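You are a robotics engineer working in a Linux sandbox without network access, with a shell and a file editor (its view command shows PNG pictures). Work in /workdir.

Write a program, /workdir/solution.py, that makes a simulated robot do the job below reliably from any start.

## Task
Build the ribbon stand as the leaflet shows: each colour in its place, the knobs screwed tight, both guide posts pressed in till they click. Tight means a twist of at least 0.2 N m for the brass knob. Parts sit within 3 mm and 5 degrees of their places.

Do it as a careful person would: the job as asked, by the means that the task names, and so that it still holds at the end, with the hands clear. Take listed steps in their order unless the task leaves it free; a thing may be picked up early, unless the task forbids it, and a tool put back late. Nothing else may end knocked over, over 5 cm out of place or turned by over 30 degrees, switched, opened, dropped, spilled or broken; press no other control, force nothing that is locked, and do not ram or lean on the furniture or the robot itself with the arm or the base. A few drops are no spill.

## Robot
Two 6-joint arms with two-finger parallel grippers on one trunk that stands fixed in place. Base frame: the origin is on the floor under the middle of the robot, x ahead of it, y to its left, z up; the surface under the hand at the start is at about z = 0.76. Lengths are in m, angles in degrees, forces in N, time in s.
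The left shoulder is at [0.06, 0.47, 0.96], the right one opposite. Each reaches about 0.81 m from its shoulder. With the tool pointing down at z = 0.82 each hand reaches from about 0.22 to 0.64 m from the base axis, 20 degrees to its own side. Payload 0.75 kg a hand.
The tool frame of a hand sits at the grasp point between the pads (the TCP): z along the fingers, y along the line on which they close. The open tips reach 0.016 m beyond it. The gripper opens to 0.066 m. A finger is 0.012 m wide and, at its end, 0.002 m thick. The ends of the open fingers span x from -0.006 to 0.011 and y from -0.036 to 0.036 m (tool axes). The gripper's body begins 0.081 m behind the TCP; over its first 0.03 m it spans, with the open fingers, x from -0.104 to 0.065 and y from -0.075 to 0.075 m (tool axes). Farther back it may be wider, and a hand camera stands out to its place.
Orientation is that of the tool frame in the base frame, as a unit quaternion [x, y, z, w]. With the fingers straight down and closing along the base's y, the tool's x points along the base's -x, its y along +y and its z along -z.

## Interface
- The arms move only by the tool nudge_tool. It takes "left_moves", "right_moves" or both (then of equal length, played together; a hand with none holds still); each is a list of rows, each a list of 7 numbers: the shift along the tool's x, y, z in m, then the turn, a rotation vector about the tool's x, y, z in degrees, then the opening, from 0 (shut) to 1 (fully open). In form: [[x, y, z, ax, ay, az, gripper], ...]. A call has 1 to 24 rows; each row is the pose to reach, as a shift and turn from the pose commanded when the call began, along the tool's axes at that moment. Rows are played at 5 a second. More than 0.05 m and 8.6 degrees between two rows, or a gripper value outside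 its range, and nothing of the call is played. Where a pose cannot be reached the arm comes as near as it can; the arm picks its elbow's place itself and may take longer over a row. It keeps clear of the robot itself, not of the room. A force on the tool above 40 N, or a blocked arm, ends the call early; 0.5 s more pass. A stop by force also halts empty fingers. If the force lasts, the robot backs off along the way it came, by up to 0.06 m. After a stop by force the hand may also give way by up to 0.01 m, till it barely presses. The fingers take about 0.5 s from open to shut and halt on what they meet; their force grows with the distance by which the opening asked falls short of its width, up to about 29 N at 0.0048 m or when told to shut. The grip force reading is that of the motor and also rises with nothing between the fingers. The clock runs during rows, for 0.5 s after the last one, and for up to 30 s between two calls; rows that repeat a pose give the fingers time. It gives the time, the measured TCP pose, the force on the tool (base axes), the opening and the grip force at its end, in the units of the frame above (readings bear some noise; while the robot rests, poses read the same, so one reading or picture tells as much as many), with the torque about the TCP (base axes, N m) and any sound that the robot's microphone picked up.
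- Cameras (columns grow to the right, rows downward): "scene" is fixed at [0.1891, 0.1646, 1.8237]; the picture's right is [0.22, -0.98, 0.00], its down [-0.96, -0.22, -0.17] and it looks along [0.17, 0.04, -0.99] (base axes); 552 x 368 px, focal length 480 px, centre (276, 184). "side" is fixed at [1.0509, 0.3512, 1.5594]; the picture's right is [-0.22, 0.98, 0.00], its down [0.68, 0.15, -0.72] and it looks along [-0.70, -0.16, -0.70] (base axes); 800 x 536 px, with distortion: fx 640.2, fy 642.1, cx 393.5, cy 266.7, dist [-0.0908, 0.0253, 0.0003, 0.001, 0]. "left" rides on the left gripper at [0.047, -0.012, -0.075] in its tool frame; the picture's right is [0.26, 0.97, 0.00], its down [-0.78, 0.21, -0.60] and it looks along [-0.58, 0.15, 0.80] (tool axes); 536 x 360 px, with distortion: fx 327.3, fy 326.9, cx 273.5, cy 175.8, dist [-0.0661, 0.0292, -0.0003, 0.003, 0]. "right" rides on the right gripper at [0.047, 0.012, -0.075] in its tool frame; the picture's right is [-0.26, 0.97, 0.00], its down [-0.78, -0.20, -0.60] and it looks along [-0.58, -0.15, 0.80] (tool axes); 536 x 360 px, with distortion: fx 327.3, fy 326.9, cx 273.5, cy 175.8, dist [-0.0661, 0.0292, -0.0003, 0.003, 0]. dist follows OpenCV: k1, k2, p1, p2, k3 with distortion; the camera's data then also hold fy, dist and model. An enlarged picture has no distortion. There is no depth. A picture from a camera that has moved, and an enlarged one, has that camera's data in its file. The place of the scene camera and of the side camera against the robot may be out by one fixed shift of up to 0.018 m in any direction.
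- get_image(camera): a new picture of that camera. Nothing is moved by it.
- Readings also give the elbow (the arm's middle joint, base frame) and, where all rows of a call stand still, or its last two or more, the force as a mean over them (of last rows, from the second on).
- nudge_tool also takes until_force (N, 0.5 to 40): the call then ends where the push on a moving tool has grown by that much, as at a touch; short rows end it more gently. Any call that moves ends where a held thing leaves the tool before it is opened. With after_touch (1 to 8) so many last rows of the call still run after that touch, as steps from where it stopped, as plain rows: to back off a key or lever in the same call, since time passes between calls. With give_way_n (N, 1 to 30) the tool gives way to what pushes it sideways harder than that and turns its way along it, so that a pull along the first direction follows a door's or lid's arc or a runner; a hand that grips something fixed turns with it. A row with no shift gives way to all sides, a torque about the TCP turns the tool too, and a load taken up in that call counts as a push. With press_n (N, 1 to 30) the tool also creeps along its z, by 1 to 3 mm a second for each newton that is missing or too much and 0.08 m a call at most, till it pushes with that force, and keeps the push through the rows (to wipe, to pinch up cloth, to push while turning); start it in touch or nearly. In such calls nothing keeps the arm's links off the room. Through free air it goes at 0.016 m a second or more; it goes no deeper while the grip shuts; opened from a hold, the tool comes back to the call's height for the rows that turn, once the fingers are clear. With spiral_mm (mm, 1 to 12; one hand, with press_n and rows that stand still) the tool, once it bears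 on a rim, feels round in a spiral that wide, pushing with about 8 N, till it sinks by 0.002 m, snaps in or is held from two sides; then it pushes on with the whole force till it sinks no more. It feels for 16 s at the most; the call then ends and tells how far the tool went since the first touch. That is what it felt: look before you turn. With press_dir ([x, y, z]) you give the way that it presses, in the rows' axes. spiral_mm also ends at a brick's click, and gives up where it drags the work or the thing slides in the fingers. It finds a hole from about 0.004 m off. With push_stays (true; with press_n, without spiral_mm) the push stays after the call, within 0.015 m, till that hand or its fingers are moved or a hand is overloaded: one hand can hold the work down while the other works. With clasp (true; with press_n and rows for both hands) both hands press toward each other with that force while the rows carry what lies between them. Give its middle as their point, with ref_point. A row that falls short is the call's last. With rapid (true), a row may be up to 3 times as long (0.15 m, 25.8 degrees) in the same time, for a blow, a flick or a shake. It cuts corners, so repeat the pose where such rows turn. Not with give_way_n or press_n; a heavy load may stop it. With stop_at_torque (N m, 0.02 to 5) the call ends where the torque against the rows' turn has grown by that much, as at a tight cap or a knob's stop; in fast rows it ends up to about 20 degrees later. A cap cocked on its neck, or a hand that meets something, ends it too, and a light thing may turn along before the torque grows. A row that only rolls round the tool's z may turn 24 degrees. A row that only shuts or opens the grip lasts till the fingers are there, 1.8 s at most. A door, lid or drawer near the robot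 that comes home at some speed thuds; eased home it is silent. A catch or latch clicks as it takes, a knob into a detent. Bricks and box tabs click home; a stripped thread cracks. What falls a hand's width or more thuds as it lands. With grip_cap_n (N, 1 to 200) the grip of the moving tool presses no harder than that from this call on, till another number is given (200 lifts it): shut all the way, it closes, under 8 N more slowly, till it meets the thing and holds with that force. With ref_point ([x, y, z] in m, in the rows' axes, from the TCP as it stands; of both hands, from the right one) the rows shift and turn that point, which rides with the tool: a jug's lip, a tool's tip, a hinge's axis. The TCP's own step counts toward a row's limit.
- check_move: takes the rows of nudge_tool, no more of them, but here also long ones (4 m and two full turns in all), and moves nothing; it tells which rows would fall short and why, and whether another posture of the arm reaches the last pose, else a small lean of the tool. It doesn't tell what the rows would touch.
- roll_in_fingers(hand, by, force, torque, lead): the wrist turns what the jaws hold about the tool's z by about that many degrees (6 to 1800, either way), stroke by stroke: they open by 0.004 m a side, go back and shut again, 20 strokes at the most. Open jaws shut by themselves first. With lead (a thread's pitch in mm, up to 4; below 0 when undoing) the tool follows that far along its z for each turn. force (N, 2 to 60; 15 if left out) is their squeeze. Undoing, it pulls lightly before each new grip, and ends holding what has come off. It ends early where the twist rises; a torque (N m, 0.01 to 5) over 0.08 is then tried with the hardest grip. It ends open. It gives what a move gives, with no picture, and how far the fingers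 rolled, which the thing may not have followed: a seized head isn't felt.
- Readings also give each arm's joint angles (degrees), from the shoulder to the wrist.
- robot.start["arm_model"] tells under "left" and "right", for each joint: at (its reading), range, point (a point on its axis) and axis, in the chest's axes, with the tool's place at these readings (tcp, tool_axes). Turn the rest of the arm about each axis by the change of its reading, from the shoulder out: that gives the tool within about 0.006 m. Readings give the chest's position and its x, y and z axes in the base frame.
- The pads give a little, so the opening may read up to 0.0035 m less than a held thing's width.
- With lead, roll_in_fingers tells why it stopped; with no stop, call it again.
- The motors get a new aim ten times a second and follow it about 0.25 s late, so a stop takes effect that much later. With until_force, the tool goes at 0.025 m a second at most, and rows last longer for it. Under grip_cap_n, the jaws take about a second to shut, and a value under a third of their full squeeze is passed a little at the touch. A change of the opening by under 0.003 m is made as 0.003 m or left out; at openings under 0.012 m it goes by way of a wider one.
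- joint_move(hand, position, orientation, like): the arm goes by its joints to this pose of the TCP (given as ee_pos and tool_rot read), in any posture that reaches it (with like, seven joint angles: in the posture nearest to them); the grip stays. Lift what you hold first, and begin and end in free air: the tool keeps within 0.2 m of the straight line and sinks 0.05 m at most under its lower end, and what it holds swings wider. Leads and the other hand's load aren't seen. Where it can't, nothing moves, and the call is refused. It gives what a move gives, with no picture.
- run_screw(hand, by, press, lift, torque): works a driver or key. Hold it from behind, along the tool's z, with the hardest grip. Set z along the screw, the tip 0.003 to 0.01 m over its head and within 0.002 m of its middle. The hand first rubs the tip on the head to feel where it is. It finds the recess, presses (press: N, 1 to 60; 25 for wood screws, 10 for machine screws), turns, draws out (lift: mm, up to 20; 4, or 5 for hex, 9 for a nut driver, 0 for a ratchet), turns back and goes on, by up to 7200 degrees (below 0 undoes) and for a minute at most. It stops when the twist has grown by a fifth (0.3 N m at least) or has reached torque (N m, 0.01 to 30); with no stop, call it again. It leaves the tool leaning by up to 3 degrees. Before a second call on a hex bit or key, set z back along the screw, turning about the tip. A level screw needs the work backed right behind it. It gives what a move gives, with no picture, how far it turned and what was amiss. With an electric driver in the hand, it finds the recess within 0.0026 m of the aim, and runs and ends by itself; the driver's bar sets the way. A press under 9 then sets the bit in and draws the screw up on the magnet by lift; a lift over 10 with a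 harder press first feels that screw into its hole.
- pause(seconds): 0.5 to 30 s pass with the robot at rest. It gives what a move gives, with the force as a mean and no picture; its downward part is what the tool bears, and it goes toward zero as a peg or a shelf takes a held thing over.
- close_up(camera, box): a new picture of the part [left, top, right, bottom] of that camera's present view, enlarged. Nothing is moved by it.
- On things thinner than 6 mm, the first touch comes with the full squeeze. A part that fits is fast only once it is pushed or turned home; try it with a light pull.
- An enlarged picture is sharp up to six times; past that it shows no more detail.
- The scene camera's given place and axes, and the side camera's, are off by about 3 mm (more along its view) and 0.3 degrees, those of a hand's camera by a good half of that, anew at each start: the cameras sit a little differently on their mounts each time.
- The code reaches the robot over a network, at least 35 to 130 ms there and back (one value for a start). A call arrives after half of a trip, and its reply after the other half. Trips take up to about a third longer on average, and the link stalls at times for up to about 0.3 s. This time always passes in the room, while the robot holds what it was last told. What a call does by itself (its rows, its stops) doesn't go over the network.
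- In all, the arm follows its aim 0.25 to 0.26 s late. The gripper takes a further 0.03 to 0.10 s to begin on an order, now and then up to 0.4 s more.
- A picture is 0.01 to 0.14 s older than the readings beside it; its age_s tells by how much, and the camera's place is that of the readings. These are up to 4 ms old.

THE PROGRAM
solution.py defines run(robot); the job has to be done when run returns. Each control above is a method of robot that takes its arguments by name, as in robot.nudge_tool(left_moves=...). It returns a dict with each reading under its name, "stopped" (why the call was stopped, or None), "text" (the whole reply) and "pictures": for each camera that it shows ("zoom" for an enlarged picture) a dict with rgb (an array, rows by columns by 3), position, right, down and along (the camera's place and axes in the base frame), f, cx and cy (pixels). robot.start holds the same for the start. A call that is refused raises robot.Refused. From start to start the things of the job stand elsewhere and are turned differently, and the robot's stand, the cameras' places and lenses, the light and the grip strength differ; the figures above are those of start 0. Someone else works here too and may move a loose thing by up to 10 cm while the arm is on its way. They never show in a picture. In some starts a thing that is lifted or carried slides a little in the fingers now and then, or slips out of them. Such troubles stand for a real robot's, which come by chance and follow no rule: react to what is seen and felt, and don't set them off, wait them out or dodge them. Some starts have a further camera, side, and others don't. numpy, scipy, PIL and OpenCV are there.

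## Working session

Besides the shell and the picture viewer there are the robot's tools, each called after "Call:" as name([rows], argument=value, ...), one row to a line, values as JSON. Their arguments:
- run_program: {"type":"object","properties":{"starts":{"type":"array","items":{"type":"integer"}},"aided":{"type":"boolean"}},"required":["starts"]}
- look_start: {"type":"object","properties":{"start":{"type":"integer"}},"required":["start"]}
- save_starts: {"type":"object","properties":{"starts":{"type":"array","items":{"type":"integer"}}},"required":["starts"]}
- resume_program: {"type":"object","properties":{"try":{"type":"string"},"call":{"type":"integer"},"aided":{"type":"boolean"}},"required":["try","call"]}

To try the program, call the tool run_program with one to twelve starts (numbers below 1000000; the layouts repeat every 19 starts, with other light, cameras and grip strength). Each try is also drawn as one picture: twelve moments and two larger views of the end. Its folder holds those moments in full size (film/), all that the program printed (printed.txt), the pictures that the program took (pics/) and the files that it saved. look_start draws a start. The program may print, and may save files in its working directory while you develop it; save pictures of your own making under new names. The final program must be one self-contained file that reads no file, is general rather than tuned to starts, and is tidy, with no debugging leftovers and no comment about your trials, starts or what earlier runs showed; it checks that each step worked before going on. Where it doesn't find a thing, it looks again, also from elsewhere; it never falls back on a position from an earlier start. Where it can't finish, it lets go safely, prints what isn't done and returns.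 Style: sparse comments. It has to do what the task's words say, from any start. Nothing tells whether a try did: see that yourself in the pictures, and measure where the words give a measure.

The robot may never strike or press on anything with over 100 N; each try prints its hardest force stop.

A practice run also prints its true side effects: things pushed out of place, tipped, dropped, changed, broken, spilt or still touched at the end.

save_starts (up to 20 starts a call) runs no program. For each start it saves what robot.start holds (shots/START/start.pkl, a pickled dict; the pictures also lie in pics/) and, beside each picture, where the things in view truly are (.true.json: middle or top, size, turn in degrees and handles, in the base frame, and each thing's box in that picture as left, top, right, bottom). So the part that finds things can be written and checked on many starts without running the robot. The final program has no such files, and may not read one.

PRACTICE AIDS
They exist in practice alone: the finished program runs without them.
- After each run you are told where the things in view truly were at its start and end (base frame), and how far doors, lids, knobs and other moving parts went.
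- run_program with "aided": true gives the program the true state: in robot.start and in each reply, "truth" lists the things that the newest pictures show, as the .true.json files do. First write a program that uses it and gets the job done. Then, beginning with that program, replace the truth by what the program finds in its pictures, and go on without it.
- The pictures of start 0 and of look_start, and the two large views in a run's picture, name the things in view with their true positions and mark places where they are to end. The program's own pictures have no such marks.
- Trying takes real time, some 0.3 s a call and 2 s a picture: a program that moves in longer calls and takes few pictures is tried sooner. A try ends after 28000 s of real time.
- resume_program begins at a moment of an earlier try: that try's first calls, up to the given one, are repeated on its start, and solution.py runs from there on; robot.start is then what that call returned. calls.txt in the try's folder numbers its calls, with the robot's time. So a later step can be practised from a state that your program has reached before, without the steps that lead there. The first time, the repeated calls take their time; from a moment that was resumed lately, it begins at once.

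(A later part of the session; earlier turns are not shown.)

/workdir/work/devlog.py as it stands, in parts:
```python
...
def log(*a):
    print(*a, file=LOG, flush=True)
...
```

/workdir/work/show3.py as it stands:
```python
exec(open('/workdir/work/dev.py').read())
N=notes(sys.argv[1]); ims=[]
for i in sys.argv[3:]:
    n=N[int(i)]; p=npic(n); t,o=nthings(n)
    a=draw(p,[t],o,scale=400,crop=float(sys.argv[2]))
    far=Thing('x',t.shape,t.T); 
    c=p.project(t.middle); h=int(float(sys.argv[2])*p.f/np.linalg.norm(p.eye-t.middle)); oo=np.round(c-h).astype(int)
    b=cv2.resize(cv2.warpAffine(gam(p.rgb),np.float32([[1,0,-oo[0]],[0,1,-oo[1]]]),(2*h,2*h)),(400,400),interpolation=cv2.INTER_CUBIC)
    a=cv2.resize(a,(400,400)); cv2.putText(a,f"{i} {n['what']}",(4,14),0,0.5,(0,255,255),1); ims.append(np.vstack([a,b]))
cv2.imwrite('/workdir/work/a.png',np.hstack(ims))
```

View /workdir/work/a.png

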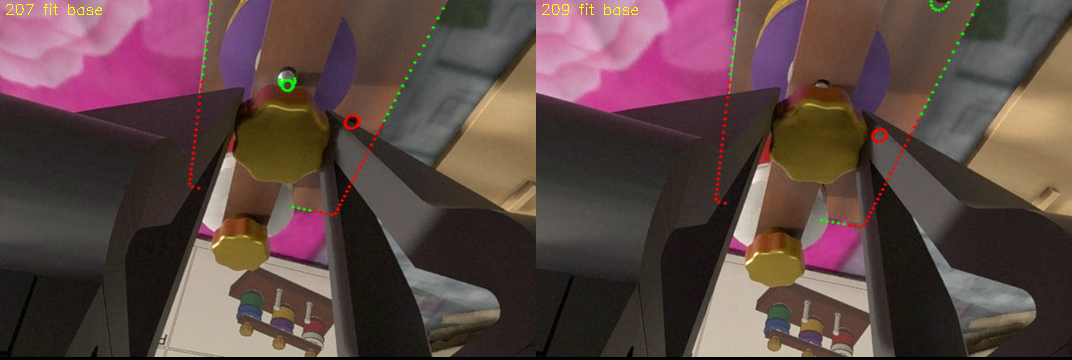

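```bash
cd /workdir; awk '/^STEP red/{exit} {print}' runs/048_start2012/log.txt | grep -v "settled\|lowered\|sunk\|peg\|SNAP" | cut -c1-210
```

```text
calibration 6820 0.46 [ 1.29  0.82 -0.33 -4.33 -1.84  0.94 -1.6   1.06  1.8  -0.02  0.01  0.02 -0.02 -0.4   0.04  0.63  0.55 -0.21 -1.1  -2.04 -0.57  0.32 -2.55 -2.89 -0.03  0.14  0.1   0.01
  0.4   0.01 11.46  9.65 -6.85 -0.14  0.19 -0.17 -5.35]
  #0 survey
  found base 0.71 [391.96 241.88 803.75]
  found spacer ring [('0.71', [335.0, 611.0, 767.0], '1.00'), ('0.68', [388.0, 386.0, 767.0], '1.00'), ('0.39', [427.0, 656.0, 767.0], '0.98'), ('0.18', [340.0, 356.0, 760.0], '1.00'), ('0.14', [272.0, 424.0, 7
  found spacer ring [('0.27', [427.0, 655.0, 768.0], '0.98'), ('0.08', [388.0, 666.0, 761.0], '0.99')]
  #1 examined spacer ring 0.39 [0.4  0.37 0.42] [427. 656. 766.] 0.33 [0. 0. 0.] [0. 0. 0.] 
  #2 examined spacer ring 0.40 [0.41 0.37 0.42] [427. 656. 766.] 0.33 [0. 0. 0.] [0. 0. 0.] 
  found spacer ring [('0.25', [308.0, 340.0, 760.0], '1.00'), ('0.14', [394.0, 330.0, 760.0], '1.00'), ('0.04', [306.0, 393.0, 766.0], '0.99')]
  #3 examined spacer ring 0.16 [0.17 0.24 0.11] [341. 355. 762.] 0.73 [0. 0. 0.] [0. 0. 0.] 
  #4 examined spacer ring 0.19 [0.2  0.13 0.27] [307. 340. 763.] 0.81 [0. 0. 0.] [0. 0. 0.] 
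  #5 examined spacer ring 0.12 [0.13 0.12 0.12] [397. 330. 759.] 0.78 [0. 0. 0.] [0. 0. 0.] 
  found spacer ring [('0.16', [272.0, 449.0, 760.0], '0.99'), ('0.11', [272.0, 471.0, 759.0], '0.99'), ('0.05', [289.0, 389.0, 766.0], '0.99')]
  #6 examined spacer ring 0.16 [0.16 0.17 0.15] [274. 427. 763.] 0.42 [0. 0. 0.] [0. 0. 0.] 
  #7 examined spacer ring 0.15 [0.15 0.12 0.18] [272. 448. 761.] 0.72 [0. 0. 0.] [0. 0. 0.] 
  found red reel [('0.72', [330.0, 513.0, 777.0], '1.00'), ('0.01', [403.0, -11.0, 775.0], '1.00')]
  found yellow reel [('0.71', [296.0, 383.0, 779.0], '1.00'), ('0.23', [432.0, 816.0, 769.0], '1.00')]
  found green reel [('0.71', [356.0, 717.0, 769.0], '1.00'), ('0.03', [403.0, -11.0, 775.0], '1.00')]
  found white reel [('0.59', [521.0, 29.0, 772.0], '0.97')]
  found purple reel [('0.72', [326.0, -4.0, 771.0], '1.00')]
  found blue reel [('0.70', [407.0, -15.0, 771.0], '1.00'), ('0.00', [541.0, 821.0, 762.0], '0.99')]
  found top bar [('0.76', [460.0, 511.0, 776.0], '1.00'), ('0.28', [461.0, 562.0, 775.0], '1.00')]
  found knob [('0.62', [320.0, -61.0, 773.0], '1.00'), ('0.52', [411.0, -107.0, 772.0], '1.00'), ('0.49', [421.0, -178.0, 762.0], '1.00'), ('0.28', [385.0, 920.0, 764.0], '0.98')]
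  found knob [('0.47', [417.0, -178.0, 770.0], '1.00')]
  #8 examined knob 0.64 [0.65 0.64 0.65] [ 420. -176.  765.] 0.64 [0. 0. 0.] [0. 0. 0.] 
  #9 examined knob 0.64 [0.63 0.65 0.62] [ 419. -176.  766.] 0.64 [0. 0. 0.] [0. 0. 0.] 
  found guide post [('0.42', [346.0, -181.0, 761.0], '0.16'), ('0.31', [486.0, -218.0, 761.0], '0.06'), ('0.27', [474.0, -208.0, 764.0], '-0.19'), ('0.15', [469.0, -245.0, 763.0], '0.02'), ('0.13', [237.0, 329.
  found guide post [('0.32', [343.0, -180.0, 771.0], '-0.05'), ('0.14', [326.0, -165.0, 770.0], '0.14'), ('0.14', [367.0, -192.0, 763.0], '0.03'), ('0.01', [361.0, -137.0, 793.0], '0.99'), ('0.00', [451.0, -138
  #10 examined guide post 0.56 [0.55 0.54 0.58] [ 344. -179.  768.] 0.43 [0. 0. 0.] [0. 0. 0.] 
  #11 examined guide post 0.45 [0.43 0.45 0.45] [ 344. -178.  766.] 0.42 [0. 0. 0.] [0. 0. 0.] 
  #12 examined guide post 0.34 [0.37 0.32 0.36] [ 334. -170.  767.] 0.35 [0. 0. 0.] [0. 0. 0.] 
  #13 examined guide post 0.26 [0.27 0.29 0.23] [ 366. -196.  765.] 0.16 [0. 0. 0.] [0. 0. 0.] 
  found guide post [('0.27', [486.0, -216.0, 762.0], '0.02'), ('0.22', [470.0, -205.0, 762.0], '-0.05'), ('0.15', [466.0, -241.0, 762.0], '0.14'), ('0.00', [361.0, -138.0, 793.0], '1.00'), ('0.00', [451.0, -138
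  #14 examined guide post 0.44 [0.44 0.44 0.45] [ 476. -211.  764.] 0.39 [0. 0. 0.] [0. 0. 0.] 
  #15 examined guide post 0.45 [0.44 0.44 0.45] [ 476. -211.  764.] 0.39 [0. 0. 0.] [0. 0. 0.] 
  #16 examined guide post 0.52 [0.5  0.5  0.53] [ 476. -211.  764.] 0.39 [0. 0. 0.] [0. 0. 0.] 
  #17 examined guide post 0.33 [0.32 0.35 0.31] [ 467. -241.  759.] 0.20 [0. 0. 0.] [0. 0. 0.] 
STEP spacer ring False
  plan 0 1.3
  #18 fit base 0.74 [-0.7 -0.5  1.9] [ 0.   0.4 -0. ] 
  #19 fit spacer ring 0.83 [-0.  -0.4  1.2] [0.2 0.8 0. ] 
  #20 fit red reel nan [0. 0. 0.] [0. 0. 0.] 
  #21 fit green reel 0.67 [ 0.2 -0.5  1. ] [-0.2  0.1 -0. ] 
  #22 fit top bar nan [0. 0. 0.] [0. 0. 0.] 
  #23 fit spacer ring 0.84 [-0.4 -0.4  0.6] [-0.2  0.1  0. ] 
  gripped 0.0335 32.7 [-0.34  0.06 -0.06]
  #24 held spacer ring 0.85 [ 0.6 -0.1 -0.4] [0.1 0.4 0. ] G [ 3.6 -0.2 19.7] [ 0.01  0.   -1.  ] w 33.5
  #25 held spacer ring 0.87 [-0.  0.  0.] [ 0.1 -0.1  0. ] G [ 3.6 -0.2 19.8] [ 0.01  0.01 -1.  ] w 33.5
  #26 fit base 0.89 [0.2 0.  0.1] [ 0.  -0.   0.1] 
  entered -6.8 [ 0.58 -0.68 51.75]
  #27 fit base 0.78 [-0.3  0.2 -0.2] [-0.   0.1  0. ] 
  #28 fit spacer ring 0.75 [ 0.6  0.1 -0.7] [ 0.4 -0.3 -0. ] 
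  seat [-0.65 -0.08 -0.66] 0.5
STEP spacer ring False
  plan 0 1.3
  #29 fit spacer ring 0.84 [-0.2 -0.1  1.5] [0.7 0.7 0. ] 
  #30 fit yellow reel nan [0. 0. 0.] [0. 0. 0.] 
  #31 fit top bar 0.53 [-0.1  0.2  0.4] [-0.3  0.6  0.1] 
  #32 fit spacer ring 0.84 [-0.6 -0.4  0.8] [0.  0.2 0. ] 
  gripped 0.0338 32.9 [-1.25  0.09  1.51]
  #33 held spacer ring 0.85 [-0.2 -0.2 -0.5] [ 0.1 -0.3  0. ] G [ 3.8 -0.2 18.1] [ 0.02  0.01 -1.  ] w 33.8
  #34 held spacer ring 0.85 [ 0.   0.  -0.3] [ 0.1 -0.1  0. ] G [ 3.9 -0.2 17.8] [ 0.02  0.01 -1.  ] w 33.8
  #35 fit base 0.74 [ 0.2  0.1 -0.2] [ 0.  -0.  -0.2] 
  entered -6.5 [ 0.68 -1.29 52.12]
  #36 fit base 0.69 [-0.3  0.4  0.1] [0. 0. 0.] 
  #37 fit spacer ring 0.77 [-0.2  0.4 -0.6] [ 0.6 -0.4 -0. ] 
  seat [ 0.14 -0.43 -0.59] 0.7
STEP spacer ring False
TROUBLE no spacer ring is found
  #38 survey
  #39 fit base 0.82 [ 0.3  0.3 -0.3] [-0.1 -0.1  0. ] 
STEP spacer ring True
  #40 fit base 0.60 [ 0.1 -0.3  0.5] [ 0.4  0.1 -0. ] 
  #41 examined spacer ring 0.08 [0.13 0.12 0.1 ] [320. 218. 785.] 0.00 [0. 0. 0.] [0. 0. 0.] 
  found spacer ring [('0.44', [399.0, 366.0, 772.0], '-0.04'), ('0.30', [377.0, 367.0, 773.0], '-0.01'), ('0.25', [330.0, 656.0, 773.0], '-0.22')]
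  found spacer ring [('0.65', [350.0, 369.0, 781.0], '-0.20'), ('0.20', [363.0, 353.0, 762.0], '0.98'), ('0.19', [417.0, 330.0, 772.0], '-0.05'), ('0.19', [403.0, 352.0, 760.0], '0.98'), ('0.13', [398.0, 329.0,
  #42 examined spacer ring 0.31 [0.29 0.22 0.45] [401. 366. 763.] 0.53 [0. 0. 0.] [0. 0. 0.] 
  #43 examined spacer ring 0.33 [0.45 0.15 0.7 ] [342. 370. 783.] 0.87 [0. 0. 0.] [0. 0. 0.] 
  #44 examined spacer ring 0.16 [0.19 0.17 0.15] [366. 352. 759.] 0.87 [0. 0. 0.] [0. 0. 0.] 
  #45 examined spacer ring 0.16 [0.17 0.11 0.22] [416. 331. 772.] 0.59 [0. 0. 0.] [0. 0. 0.] 
  found spacer ring [('0.64', [346.0, 370.0, 780.0], '-0.21'), ('0.19', [400.0, 353.0, 758.0], '1.00'), ('0.18', [413.0, 329.0, 772.0], '0.01'), ('0.17', [360.0, 353.0, 763.0], '0.98'), ('0.16', [376.0, 326.0, 
  #46 examined spacer ring 0.18 [0.22 0.09 0.34] [377. 368. 771.] 0.52 [0. 0. 0.] [0. 0. 0.] 
  #47 examined spacer ring 0.40 [0.44 0.24 0.65] [341. 372. 789.] 0.76 [0. 0. 0.] [0. 0. 0.] 
  #48 examined spacer ring 0.19 [0.18 0.16 0.21] [401. 352. 756.] 0.64 [0. 0. 0.] [0. 0. 0.] 
  #49 examined spacer ring 0.15 [0.21 0.09 0.26] [413. 329. 772.] 0.54 [0. 0. 0.] [0. 0. 0.] 
  found spacer ring [('0.47', [373.0, 654.0, 773.0], '-0.34'), ('0.42', [350.0, 655.0, 774.0], '-0.33'), ('0.24', [280.0, 610.0, 772.0], '-0.00'), ('0.10', [278.0, 628.0, 760.0], '1.00')]
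  #50 examined spacer ring 0.44 [0.47 0.68 0.29] [331. 656. 772.] 0.16 [0. 0. 0.] [0. 0. 0.] 
  #51 examined spacer ring 0.42 [0.46 0.73 0.24] [373. 655. 773.] 0.43 [0. 0. 0.] [0. 0. 0.] 
  #52 examined spacer ring 0.36 [0.48 0.7  0.19] [348. 655. 773.] 0.35 [0. 0. 0.] [0. 0. 0.] 
  #53 examined spacer ring 0.23 [0.23 0.23 0.24] [280. 621. 770.] 0.74 [0. 0. 0.] [0. 0. 0.] 
  plan -30 6.8
  #54 fit base 0.65 [-2.2 -1.4  0.5] [-0.2  0.   0. ] 
  #55 fit spacer ring 0.16 [-1.  -2.1 -0.1] [-8.5  0.8 -0.7] 
TROUBLE the spacer ring is not where it was seen
  #56 survey
  #57 fit base 0.81 [ 2.1  1.7 -0.6] [-0.1 -0.1  0. ] 
STEP spacer ring True
  #58 fit base 0.60 [-0.  -0.6  0.1] [0.3 0.  0. ] 
  #59 examined spacer ring 0.07 [0.1  0.1  0.11] [310. 221. 786.] 0.01 [0. 0. 0.] [0. 0. 0.] 
  found spacer ring [('0.42', [399.0, 366.0, 772.0], '-0.04'), ('0.31', [377.0, 368.0, 781.0], '-0.02'), ('0.25', [330.0, 654.0, 781.0], '-0.22')]
  found spacer ring [('0.65', [353.0, 370.0, 781.0], '-0.19'), ('0.22', [416.0, 330.0, 772.0], '-0.06'), ('0.17', [359.0, 354.0, 761.0], '1.00'), ('0.15', [403.0, 352.0, 760.0], '0.99'), ('0.14', [394.0, 330.0,
  #60 examined spacer ring 0.20 [0.26 0.12 0.32] [400. 368. 771.] 0.48 [0. 0. 0.] [0. 0. 0.] 
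  #61 examined spacer ring 0.29 [0.41 0.12 0.72] [350. 371. 787.] 0.85 [0. 0. 0.] [0. 0. 0.] 
  #62 examined spacer ring 0.17 [0.19 0.09 0.3 ] [416. 330. 772.] 0.57 [0. 0. 0.] [0. 0. 0.] 
  #63 examined spacer ring 0.17 [0.17 0.17 0.18] [358. 354. 761.] 0.83 [0. 0. 0.] [0. 0. 0.] 
  found spacer ring [('0.62', [346.0, 370.0, 781.0], '-0.19'), ('0.18', [343.0, 354.0, 762.0], '0.99'), ('0.17', [400.0, 353.0, 758.0], '0.99'), ('0.17', [415.0, 329.0, 771.0], '-0.03'), ('0.15', [376.0, 323.0,
  #64 examined spacer ring 0.24 [0.38 0.09 0.64] [377. 370. 786.] 0.57 [0. 0. 0.] [0. 0. 0.] 
  #65 examined spacer ring 0.38 [0.43 0.23 0.62] [342. 371. 790.] 0.81 [0. 0. 0.] [0. 0. 0.] 
  #66 examined spacer ring 0.19 [0.19 0.19 0.2 ] [341. 353. 758.] 0.75 [0. 0. 0.] [0. 0. 0.] 
  #67 examined spacer ring 0.18 [0.2  0.17 0.19] [397. 352. 760.] 0.69 [0. 0. 0.] [0. 0. 0.] 
  found spacer ring [('0.45', [374.0, 654.0, 773.0], '-0.33'), ('0.24', [280.0, 626.0, 772.0], '-0.09'), ('0.22', [278.0, 608.0, 781.0], '0.01')]
  #68 examined spacer ring 0.48 [0.47 0.68 0.33] [333. 653. 780.] 0.18 [0. 0. 0.] [0. 0. 0.] 
  #69 examined spacer ring 0.50 [0.48 0.71 0.35] [373. 655. 774.] 0.39 [0. 0. 0.] [0. 0. 0.] 
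  #70 examined spacer ring 0.21 [0.2  0.22 0.2 ] [281. 622. 770.] 0.66 [0. 0. 0.] [0. 0. 0.] 
  #71 examined spacer ring 0.23 [0.22 0.19 0.29] [277. 612. 787.] 0.63 [0. 0. 0.] [0. 0. 0.] 
  plan 20 5.2
  #72 fit base 0.69 [0.1 0.4 0.5] [-0.1 -0.5 -0.1] 
  #73 fit spacer ring 0.08 [ 0.  -2.3  1.1] [ 0.2  0.  -0. ] 
TROUBLE the spacer ring is not where it was seen
  #74 survey
  #75 fit base 0.81 [-0.1  0.2 -1.1] [-0.2  0.1  0.1] 
STEP spacer ring True
  #76 fit base 0.59 [0.2 0.  0.8] [0.3 0.4 0. ] 
  #77 examined spacer ring 0.07 [0.13 0.13 0.08] [319. 217. 785.] 0.00 [0. 0. 0.] [0. 0. 0.] 
  found spacer ring [('0.39', [401.0, 366.0, 772.0], '-0.04'), ('0.29', [377.0, 367.0, 773.0], '-0.02'), ('0.26', [329.0, 654.0, 781.0], '-0.22')]
  found spacer ring [('0.63', [354.0, 369.0, 781.0], '-0.19'), ('0.20', [363.0, 353.0, 761.0], '0.99'), ('0.19', [400.0, 353.0, 759.0], '1.00'), ('0.18', [417.0, 328.0, 773.0], '0.01'), ('0.10', [396.0, 327.0, 
  #78 examined spacer ring 0.20 [0.28 0.21 0.19] [401. 365. 767.] 0.59 [0. 0. 0.] [0. 0. 0.] 
  #79 examined spacer ring 0.31 [0.44 0.13 0.71] [351. 371. 788.] 0.84 [0. 0. 0.] [0. 0. 0.] 
  #80 examined spacer ring 0.20 [0.19 0.2  0.19] [362. 354. 765.] 0.85 [0. 0. 0.] [0. 0. 0.] 
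  #81 examined spacer ring 0.19 [0.19 0.19 0.19] [398. 353. 761.] 0.76 [0. 0. 0.] [0. 0. 0.] 
  found spacer ring [('0.64', [346.0, 370.0, 780.0], '-0.20'), ('0.22', [414.0, 329.0, 772.0], '0.01'), ('0.19', [400.0, 352.0, 758.0], '0.99'), ('0.18', [345.0, 353.0, 761.0], '0.99'), ('0.16', [376.0, 322.0, 
  #82 examined spacer ring 0.27 [0.37 0.11 0.66] [377. 368. 774.] 0.57 [0. 0. 0.] [0. 0. 0.] 
  #83 examined spacer ring 0.34 [0.41 0.19 0.63] [341. 370. 782.] 0.79 [0. 0. 0.] [0. 0. 0.] 
  #84 examined spacer ring 0.18 [0.24 0.11 0.3 ] [412. 330. 774.] 0.54 [0. 0. 0.] [0. 0. 0.] 
  #85 examined spacer ring 0.19 [0.2  0.17 0.22] [400. 351. 757.] 0.64 [0. 0. 0.] [0. 0. 0.] 
  found spacer ring [('0.49', [374.0, 654.0, 773.0], '-0.33'), ('0.40', [345.0, 652.0, 782.0], '-0.33'), ('0.24', [280.0, 608.0, 781.0], '0.12'), ('0.15', [275.0, 602.0, 759.0], '1.00'), ('0.13', [275.0, 628.0,
  #86 examined spacer ring 0.42 [0.46 0.67 0.27] [327. 654. 780.] 0.16 [0. 0. 0.] [0. 0. 0.] 
  #87 examined spacer ring 0.44 [0.49 0.76 0.25] [375. 655. 772.] 0.45 [0. 0. 0.] [0. 0. 0.] 
  #88 examined spacer ring 0.27 [0.47 0.68 0.11] [345. 652. 782.] 0.36 [0. 0. 0.] [0. 0. 0.] 
  #89 examined spacer ring 0.24 [0.23 0.23 0.25] [277. 610. 790.] 0.76 [0. 0. 0.] [0. 0. 0.] 
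  plan -30 6.7
  #90 fit base 0.64 [-1.9 -1.4  0.3] [-0.2  0.  -0.1] 
  #91 fit spacer ring 0.21 [ 2.3  2.  -0.4] [ 0.9 -1.4  1.1] 
TROUBLE the spacer ring is not where it was seen
  #92 survey
  #93 fit base 0.80 [ 1.7  1.4 -0.6] [-0.1 -0.1  0.1] 
STEP spacer ring True
  #94 fit base 0.60 [ 0.3 -0.2  0. ] [ 0.3  0.1 -0. ] 
  #95 examined spacer ring 0.09 [0.13 0.16 0.11] [318. 217. 787.] 0.00 [0. 0. 0.] [0. 0. 0.] 
  found spacer ring [('0.40', [397.0, 367.0, 780.0], '-0.04'), ('0.30', [377.0, 367.0, 773.0], '-0.01'), ('0.25', [328.0, 654.0, 781.0], '-0.22')]
  found spacer ring [('0.28', [365.0, 355.0, 772.0], '-0.05'), ('0.20', [417.0, 327.0, 773.0], '0.05'), ('0.14', [404.0, 353.0, 760.0], '0.99'), ('0.14', [394.0, 331.0, 771.0], '-0.19')]
  #96 examined spacer ring 0.25 [0.4  0.09 0.69] [395. 368. 777.] 0.55 [0. 0. 0.] [0. 0. 0.] 
  #97 examined spacer ring 0.24 [0.24 0.22 0.25] [366. 355. 772.] 0.88 [0. 0. 0.] [0. 0. 0.] 
  #98 examined spacer ring 0.15 [0.18 0.09 0.28] [417. 327. 773.] 0.48 [0. 0. 0.] [0. 0. 0.] 
  #99 examined spacer ring 0.21 [0.2  0.21 0.2 ] [398. 352. 761.] 0.76 [0. 0. 0.] [0. 0. 0.] 
  found spacer ring [('0.63', [346.0, 370.0, 780.0], '-0.20'), ('0.20', [414.0, 329.0, 772.0], '0.02'), ('0.17', [403.0, 352.0, 759.0], '0.98'), ('0.17', [344.0, 354.0, 761.0], '0.99'), ('0.15', [376.0, 326.0, 
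  #100 examined spacer ring 0.19 [0.25 0.1  0.37] [378. 368. 772.] 0.54 [0. 0. 0.] [0. 0. 0.] 
  #101 examined spacer ring 0.38 [0.44 0.23 0.65] [342. 371. 788.] 0.76 [0. 0. 0.] [0. 0. 0.] 
  #102 examined spacer ring 0.18 [0.23 0.11 0.28] [412. 329. 774.] 0.51 [0. 0. 0.] [0. 0. 0.] 
  #103 examined spacer ring 0.19 [0.19 0.18 0.2 ] [399. 352. 758.] 0.66 [0. 0. 0.] [0. 0. 0.] 
  found spacer ring [('0.47', [373.0, 654.0, 773.0], '-0.33'), ('0.37', [341.0, 652.0, 781.0], '-0.33'), ('0.24', [280.0, 608.0, 772.0], '0.03'), ('0.11', [275.0, 628.0, 759.0], '1.00')]
  #104 examined spacer ring 0.45 [0.48 0.68 0.3 ] [330. 652. 782.] 0.16 [0. 0. 0.] [0. 0. 0.] 
  #105 examined spacer ring 0.49 [0.49 0.76 0.32] [374. 655. 772.] 0.43 [0. 0. 0.] [0. 0. 0.] 
  #106 examined spacer ring 0.34 [0.49 0.71 0.16] [348. 653. 778.] 0.36 [0. 0. 0.] [0. 0. 0.] 
  #107 examined spacer ring 0.18 [0.18 0.11 0.29] [280. 608. 771.] 0.69 [0. 0. 0.] [0. 0. 0.] 
  found spacer ring [('0.39', [464.0, -235.0, 771.0], '0.05'), ('0.39', [426.0, 656.0, 768.0], '0.98'), ('0.21', [584.0, 622.0, 773.0], '-0.42'), ('0.20', [570.0, 655.0, 774.0], '0.13'), ('0.19', [311.0, 336.0,
  found spacer ring [('0.39', [459.0, -241.0, 773.0], '-0.51'), ('0.12', [480.0, -278.0, 775.0], '-0.37'), ('0.08', [450.0, -227.0, 773.0], '0.08')]
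  #108 examined spacer ring 0.33 [0.38 0.6  0.19] [ 464. -235.  766.] 0.23 [0. 0. 0.] [0. 0. 0.] 
  #109 examined spacer ring 0.32 [0.37 0.17 0.6 ] [ 459. -241.  773.] 0.42 [0. 0. 0.] [0. 0. 0.] 
  #110 examined spacer ring 0.20 [0.37 0.13 0.63] [ 483. -275.  774.] 0.00 [0. 0. 0.] [0. 0. 0.] 
  found spacer ring [('0.43', [378.0, 651.0, 781.0], '-0.35'), ('0.25', [429.0, 656.0, 760.0], '0.99'), ('0.16', [424.0, 646.0, 783.0], '0.00'), ('0.15', [461.0, 651.0, 781.0], '-0.28'), ('0.07', [386.0, 669.0,
  #111 examined spacer ring 0.37 [0.39 0.39 0.35] [428. 656. 766.] 0.31 [0. 0. 0.] [0. 0. 0.] 
  #112 examined spacer ring 0.34 [0.52 0.16 0.72] [377. 650. 784.] 0.35 [0. 0. 0.] [0. 0. 0.] 
  #113 examined spacer ring 0.39 [0.39 0.45 0.34] [428. 655. 763.] 0.33 [0. 0. 0.] [0. 0. 0.] 
  #114 examined spacer ring 0.22 [0.22 0.19 0.26] [425. 646. 782.] 0.31 [0. 0. 0.] [0. 0. 0.] 
  found spacer ring [('0.18', [591.0, 588.0, 770.0], '0.26'), ('0.17', [569.0, 648.0, 774.0], '0.28'), ('0.16', [588.0, 610.0, 773.0], '0.14'), ('0.12', [551.0, 670.0, 763.0], '1.00'), ('0.10', [539.0, 619.0, 7
  #115 examined spacer ring 0.33 [0.42 0.25 0.71] [589. 629. 773.] 0.04 [0. 0. 0.] [0. 0. 0.] 
  #116 examined spacer ring 0.15 [0.16 0.1  0.23] [594. 587. 770.] 0.49 [0. 0. 0.] [0. 0. 0.] 
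  #117 examined spacer ring 0.24 [0.24 0.18 0.33] [569. 648. 774.] 0.40 [0. 0. 0.] [0. 0. 0.] 
  #118 examined spacer ring 0.26 [0.26 0.3  0.22] [592. 613. 773.] 0.31 [0. 0. 0.] [0. 0. 0.] 
  found spacer ring [('0.33', [467.0, -241.0, 773.0], '0.05'), ('0.24', [486.0, -275.0, 773.0], '-0.01'), ('0.14', [587.0, -204.0, 774.0], '0.36'), ('0.13', [608.0, -205.0, 761.0], '0.99')]
  found spacer ring [('0.22', [461.0, -248.0, 773.0], '-0.46'), ('0.19', [481.0, -285.0, 774.0], '-0.44'), ('0.10', [453.0, -226.0, 775.0], '-0.23')]
  #119 examined spacer ring 0.40 [0.42 0.62 0.25] [ 466. -238.  762.] 0.24 [0. 0. 0.] [0. 0. 0.] 
  #120 examined spacer ring 0.34 [0.38 0.21 0.57] [ 460. -243.  770.] 0.43 [0. 0. 0.] [0. 0. 0.] 
  #121 examined spacer ring 0.18 [0.37 0.14 0.46] [ 487. -283.  775.] 0.00 [0. 0. 0.] [0. 0. 0.] 
  found spacer ring [('0.02', [442.0, -122.0, 781.0], '-0.04'), ('0.01', [305.0, -145.0, 772.0], '0.15'), ('0.00', [407.0, -214.0, 776.0], '-0.10')]
  found spacer ring [('0.12', [587.0, 107.0, 772.0], '0.49'), ('0.08', [587.0, 146.0, 768.0], '0.22'), ('0.05', [648.0, 178.0, 775.0], '-0.14'), ('0.00', [563.0, 72.0, 760.0], '1.00')]
  found spacer ring [('0.01', [335.0, 49.0, 760.0], '0.99'), ('0.01', [304.0, -124.0, 781.0], '-0.00'), ('0.01', [290.0, 176.0, 774.0], '0.06'), ('0.01', [298.0, 159.0, 795.0], '0.13'), ('0.01', [350.0, 160.0, 
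  found spacer ring [('0.09', [588.0, 126.0, 772.0], '-0.50'), ('0.06', [581.0, 74.0, 769.0], '0.28'), ('0.06', [593.0, 151.0, 774.0], '-0.23')]
  found spacer ring [('0.17', [603.0, -190.0, 772.0], '0.23'), ('0.12', [589.0, 107.0, 771.0], '0.44'), ('0.10', [586.0, 77.0, 771.0], '-0.43'), ('0.04', [659.0, 85.0, 761.0], '0.97')]
  found spacer ring [('0.01', [390.0, 82.0, 774.0], '-0.09'), ('0.01', [349.0, 62.0, 759.0], '0.98')]
  found spacer ring [('0.06', [255.0, 817.0, 771.0], '0.26'), ('0.04', [257.0, 848.0, 772.0], '0.18'), ('0.00', [416.0, 709.0, 773.0], '0.08')]
  found spacer ring [('0.50', [428.0, 659.0, 761.0], '0.93'), ('0.20', [564.0, 653.0, 774.0], '0.34'), ('0.17', [513.0, 622.0, 772.0], '0.24'), ('0.15', [585.0, 613.0, 775.0], '0.33'), ('0.15', [548.0, 675.0, 7
  found spacer ring [('0.48', [429.0, 658.0, 763.0], '0.93'), ('0.46', [378.0, 651.0, 781.0], '-0.32'), ('0.20', [419.0, 647.0, 779.0], '-0.06'), ('0.14', [461.0, 651.0, 780.0], '-0.22'), ('0.08', [384.0, 670.0
  #122 examined spacer ring 0.77 [0.74 0.76 0.78] [428. 657. 766.] 0.39 [0. 0. 0.] [0. 0. 0.] 
  #123 examined spacer ring 0.77 [0.74 0.76 0.78] [428. 657. 766.] 0.39 [0. 0. 0.] [0. 0. 0.] 
  #124 examined spacer ring 0.34 [0.55 0.16 0.72] [379. 650. 784.] 0.39 [0. 0. 0.] [0. 0. 0.] 
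  #125 examined spacer ring 0.27 [0.27 0.26 0.28] [420. 655. 772.] 0.31 [0. 0. 0.] [0. 0. 0.] 
  plan 0 1.7
  #126 fit spacer ring 0.87 [-0.7 -0.4 -0.3] [-0.2 -0.8  0.1] 
  #127 fit green reel 0.75 [-1.1  0.3 -1.1] [ 0.8  0.3 -0. ] 
  #128 fit top bar nan [ 0.3 -0.3 -0. ] [-0.2 -0.8  0. ] 
  #129 fit spacer ring 0.87 [ 0.  -0.4  0.3] [ 0.3  0.2 -0.1] 
  gripped 0.0342 32.8 [-1.14 -0.15 -1.24]
  #130 held spacer ring 0.84 [-0.2 -0.2 -0.1] [-0.2 -0.1 -0. ] G [ 3.9 -0.3 21.1] [ 0.01  0.01 -1.  ] w 34.2
  #131 held spacer ring 0.83 [ 0.1  0.  -0.2] [-0.1 -0.4 -0. ] G [ 3.9 -0.3 20.9] [ 0.01  0.01 -1.  ] w 34.2
  #132 fit base 0.65 [-0.9 -0.3  0.1] [-0.1  0.   0. ] 
  entered -6.7 [ 0.64 -0.46 51.88]
  #133 fit base 0.64 [-0.5  0.   0.3] [-0.1  0.  -0.1] 
  #134 fit spacer ring 0.69 [ 0.1  0.5 -0.6] [ 0.2 -0.4 -0. ] 
  seat [-0.11 -0.53 -0.56] 0.4
```

```bash
cd /workdir; python work/show3.py 048_start2012 0.04 1 113 122 105
```

```text
(no output)
```

View /workdir/work/a.png

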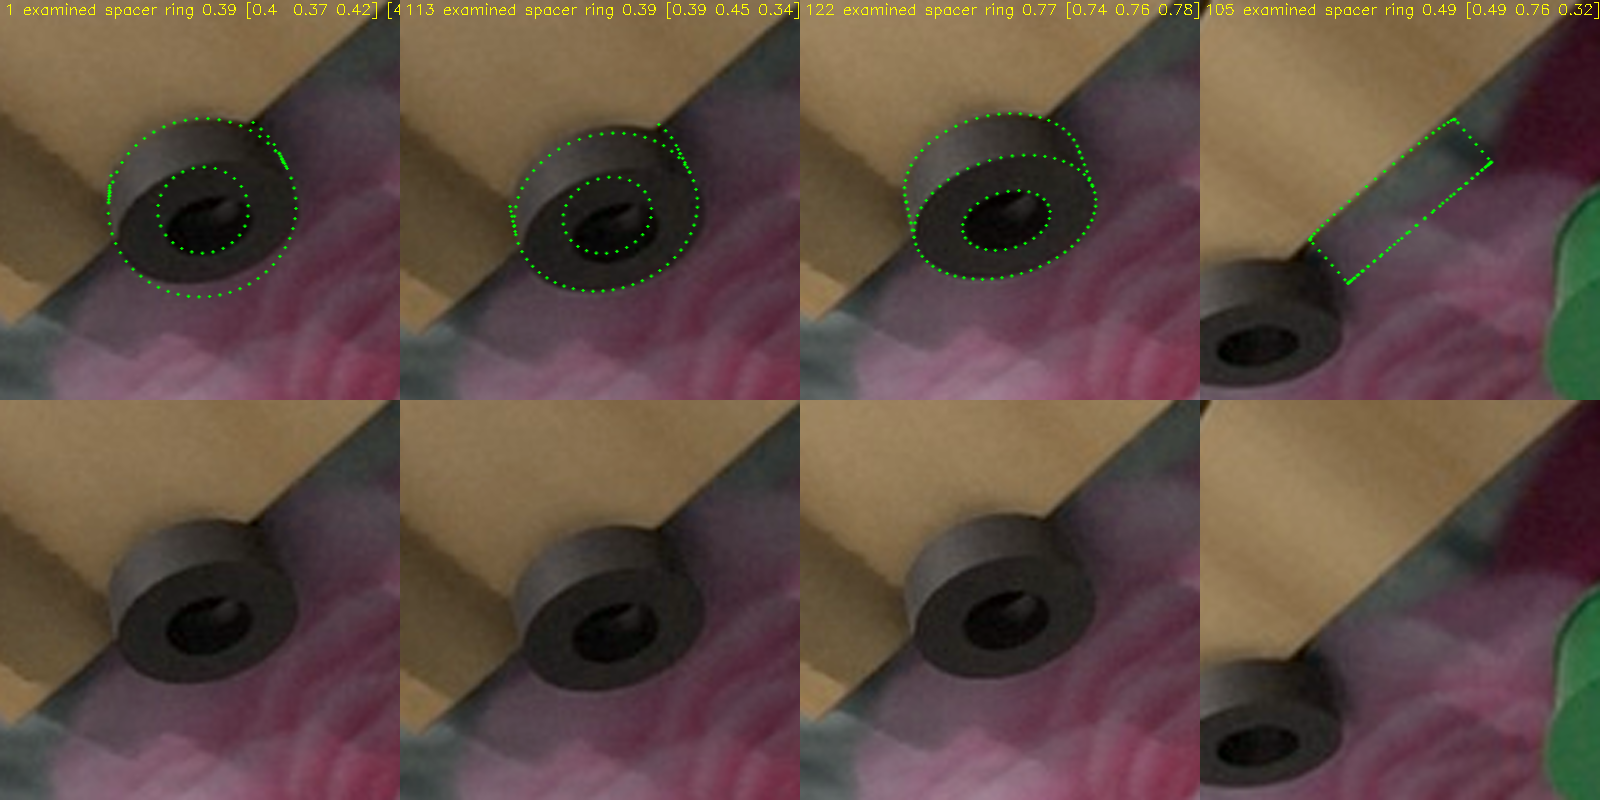

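```bash
cd /workdir; python - <<'EOF'
import glob,re,collections
out=collections.defaultdict(list)
for f in sorted(glob.glob('runs/04[0-9]_*/log.txt')):
    for l in open(f):
        m=re.match(r'\s*#(\d+) examined ([a-z ]+) ([\d.]+) \[(.*?)\] \[(.*?)\] ([\d.]+|nan)',l)
        if m and float(m.group(3))>0.40:
            name=m.group(2); kind='reel' if 'reel' in name else name
            pos=tuple(round(float(x)/10) for x in m.group(5).split()[:2])
            out[kind,f[5:18],pos].append((float(m.group(3)),m.group(4),m.group(6),m.group(1),m.group(5).split()[2]))
for kind in ('spacer ring','reel','top bar','knob','guide post'):
    print(kind)
    rows=sorted((max(v),k) for k,v in out.items() if k[0]==kind)
    for b,k in rows[:14]: print('  ',k[1],k[2],b)
    print('   ... of',len(rows))
EOF
```

```text
spacer ring
   043_start1993 (43, 65) (0.41, '0.42 0.46 0.37', '0.31', '61', '764.')
   048_start2012 (33, 66) (0.44, '0.47 0.68 0.29', '0.16', '50', '772.')
   048_start2012 (38, 66) (0.44, '0.49 0.76 0.25', '0.45', '87', '772.')
   048_start2012 (33, 65) (0.48, '0.47 0.68 0.33', '0.18', '68', '780.')
   048_start2012 (37, 66) (0.5, '0.48 0.71 0.35', '0.39', '69', '774.')
   043_start1993 (43, 66) (0.52, '0.48 0.64 0.43', '0.35', '70', '766.')
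   043_start1977 (55, 28) (0.58, '0.54 0.55 0.61', '0.40', '39', '791.')
   043_start1983 (33, 66) (0.68, '0.71 0.59 0.79', '0.52', '24', '766.')
   043_start1986 (50, 66) (0.7, '0.62 0.63 0.77', '0.32', '36', '764.')
   048_start2007 (53, 66) (0.72, '0.71 0.67 0.76', '0.78', '31', '762.')
   048_start1996 (54, 67) (0.74, '0.67 0.76 0.72', '0.44', '27', '773.')
   048_start2010 (46, 74) (0.74, '0.69 0.76 0.72', '0.23', '2', '773.')
   048_start2012 (43, 66) (0.77, '0.74 0.76 0.78', '0.39', '123', '766.')
   048_start2011 (47, 75) (0.8, '0.74 0.81 0.78', '0.35', '2', '770.')
   ... of 14
reel
   043_start1978 (48, 25) (0.42, '0.54 0.6  0.6 ', '0.00', '69', '813.')
   043_start1978 (50, 9) (0.51, '0.45 0.48 0.54', '0.15', '71', '776.')
   048_start2008 (56, 13) (0.61, '0.56 0.61 0.6 ', '0.76', '2', '779.')
   048_start2010 (58, 10) (0.61, '0.56 0.63 0.59', '0.72', '5', '778.')
   043_start1993 (52, 3) (0.63, '0.54 0.63 0.63', '0.73', '11', '774.')
   043_start1982 (29, -11) (0.66, '0.66 0.74 0.59', '0.50', '2', '779.')
   048_start1997 (27, 74) (0.73, '0.64 0.72 0.73', '0.41', '2', '782.')
   048_start1995 (44, 43) (0.73, '0.71 0.73 0.74', '0.48', '55', '784.')
   ... of 8
top bar
   041_start1963 (58, 28) (0.41, '0.4  0.32 0.53', '0.47', '49', '788.')
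   042_start1963 (57, 34) (0.41, '0.42 0.37 0.49', '0.47', '204', '780.')
   041_start1963 (58, 20) (0.42, '0.41 0.46 0.39', '0.59', '27', '780.')
   041_start1963 (22, 24) (0.42, '0.5  0.56 0.33', '0.14', '122', '765.')
   042_start1963 (59, 19) (0.43, '0.47 0.57 0.46', '0.35', '50', '760.')
   041_start1963 (22, 20) (0.43, '0.61 0.6  0.31', '0.17', '123', '767.')
   041_start1963 (58, 22) (0.47, '0.46 0.48 0.45', '0.70', '11', '773.')
   042_start1963 (58, 23) (0.48, '0.44 0.51 0.37', '0.60', '48', '765.')
   042_start1963 (57, 25) (0.49, '0.46 0.57 0.37', '0.57', '109', '765.')
   042_start1963 (56, 23) (0.49, '0.52 0.49 0.54', '0.46', '148', '779.')
   048_start2010 (51, 59) (0.5, '0.47 0.43 0.53', '0.55', '6', '782.')
   043_start1982 (44, 52) (0.51, '0.4  0.44 0.53', '0.56', '3', '781.')
   042_start1963 (56, 26) (0.51, '0.61 0.66 0.56', '0.35', '125', '760.')
   043_start1979 (44, 48) (0.52, '0.48 0.47 0.49', '0.58', '2', '778.')
   ... of 26
knob
   048_start2010 (62, 8) (0.48, '0.47 0.55 0.42', '0.27', '121', '774.')
   043_start1977 (56, -2) (0.52, '0.52 0.53 0.51', '0.56', '112', '782.')
   040_start1968 (30, 7) (0.58, '0.57 0.6  0.57', '0.28', '17', '774.')
   043_start1990 (32, 28) (0.59, '0.56 0.6  0.58', '0.57', '157', '861.')
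   048_start2008 (37, 29) (0.6, '0.57 0.61 0.6 ', '0.52', '100', '862.')
   048_start2012 (38, 12) (0.61, '0.6  0.74 0.5 ', '0.30', '259', '771.')
   043_start1990 (32, -11) (0.63, '0.63 0.65 0.6 ', '0.29', '101', '782.')
   048_start2012 (42, -18) (0.64, '0.65 0.64 0.65', '0.64', '8', '765.')
   043_start1985 (48, -17) (0.64, '0.65 0.69 0.59', '0.79', '2', '775.')
   043_start1986 (41, -13) (0.65, '0.64 0.7  0.6 ', '0.76', '1', '780.')
   040_start1968 (34, 6) (0.66, '0.64 0.59 0.74', '0.37', '9', '774.')
   048_start1995 (51, 17) (0.67, '0.62 0.72 0.62', '0.24', '172', '863.')
   043_start1978 (28, 4) (0.68, '0.59 0.72 0.65', '0.55', '5', '778.')
   048_start1997 (34, 6) (0.69, '0.66 0.69 0.68', '0.65', '4', '778.')
   ... of 21
guide post
   043_start1976 (34, -20) (0.42, '0.38 0.45 0.39', '0.27', '6', '764.')
   042_start1963 (41, -11) (0.42, '0.39 0.44 0.39', '0.23', '194', '801.')
   042_start1963 (40, -11) (0.42, '0.42 0.42 0.53', '0.10', '181', '794.')
   042_start1963 (38, -8) (0.42, '0.43 0.43 0.4 ', '0.19', '74', '809.')
   048_start2011 (46, -1) (0.42, '0.44 0.48 0.38', '0.23', '10', '765.')
   043_start1993 (62, 36) (0.43, '0.36 0.56 0.33', '0.39', '398', '758.')
   048_start2008 (38, 3) (0.43, '0.42 0.48 0.39', '0.24', '190', '777.')
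   043_start1990 (46, -25) (0.44, '0.44 0.45 0.43', '0.25', '167', '764.')
   043_start1993 (48, -21) (0.45, '0.44 0.46 0.44', '0.37', '16', '767.')
   048_start1999 (39, -16) (0.46, '0.44 0.37 0.58', '0.32', '4', '774.')
   043_start1986 (44, -11) (0.46, '0.45 0.42 0.49', '0.35', '6', '777.')
   043_start1982 (38, 22) (0.46, '0.46 0.5  0.42', '0.29', '179', '769.')
   043_start1993 (62, 39) (0.47, '0.44 0.62 0.35', '0.36', '397', '756.')
   041_start1963 (41, -11) (0.48, '0.41 0.43 0.53', '0.21', '65', '789.')
   ... of 82
```

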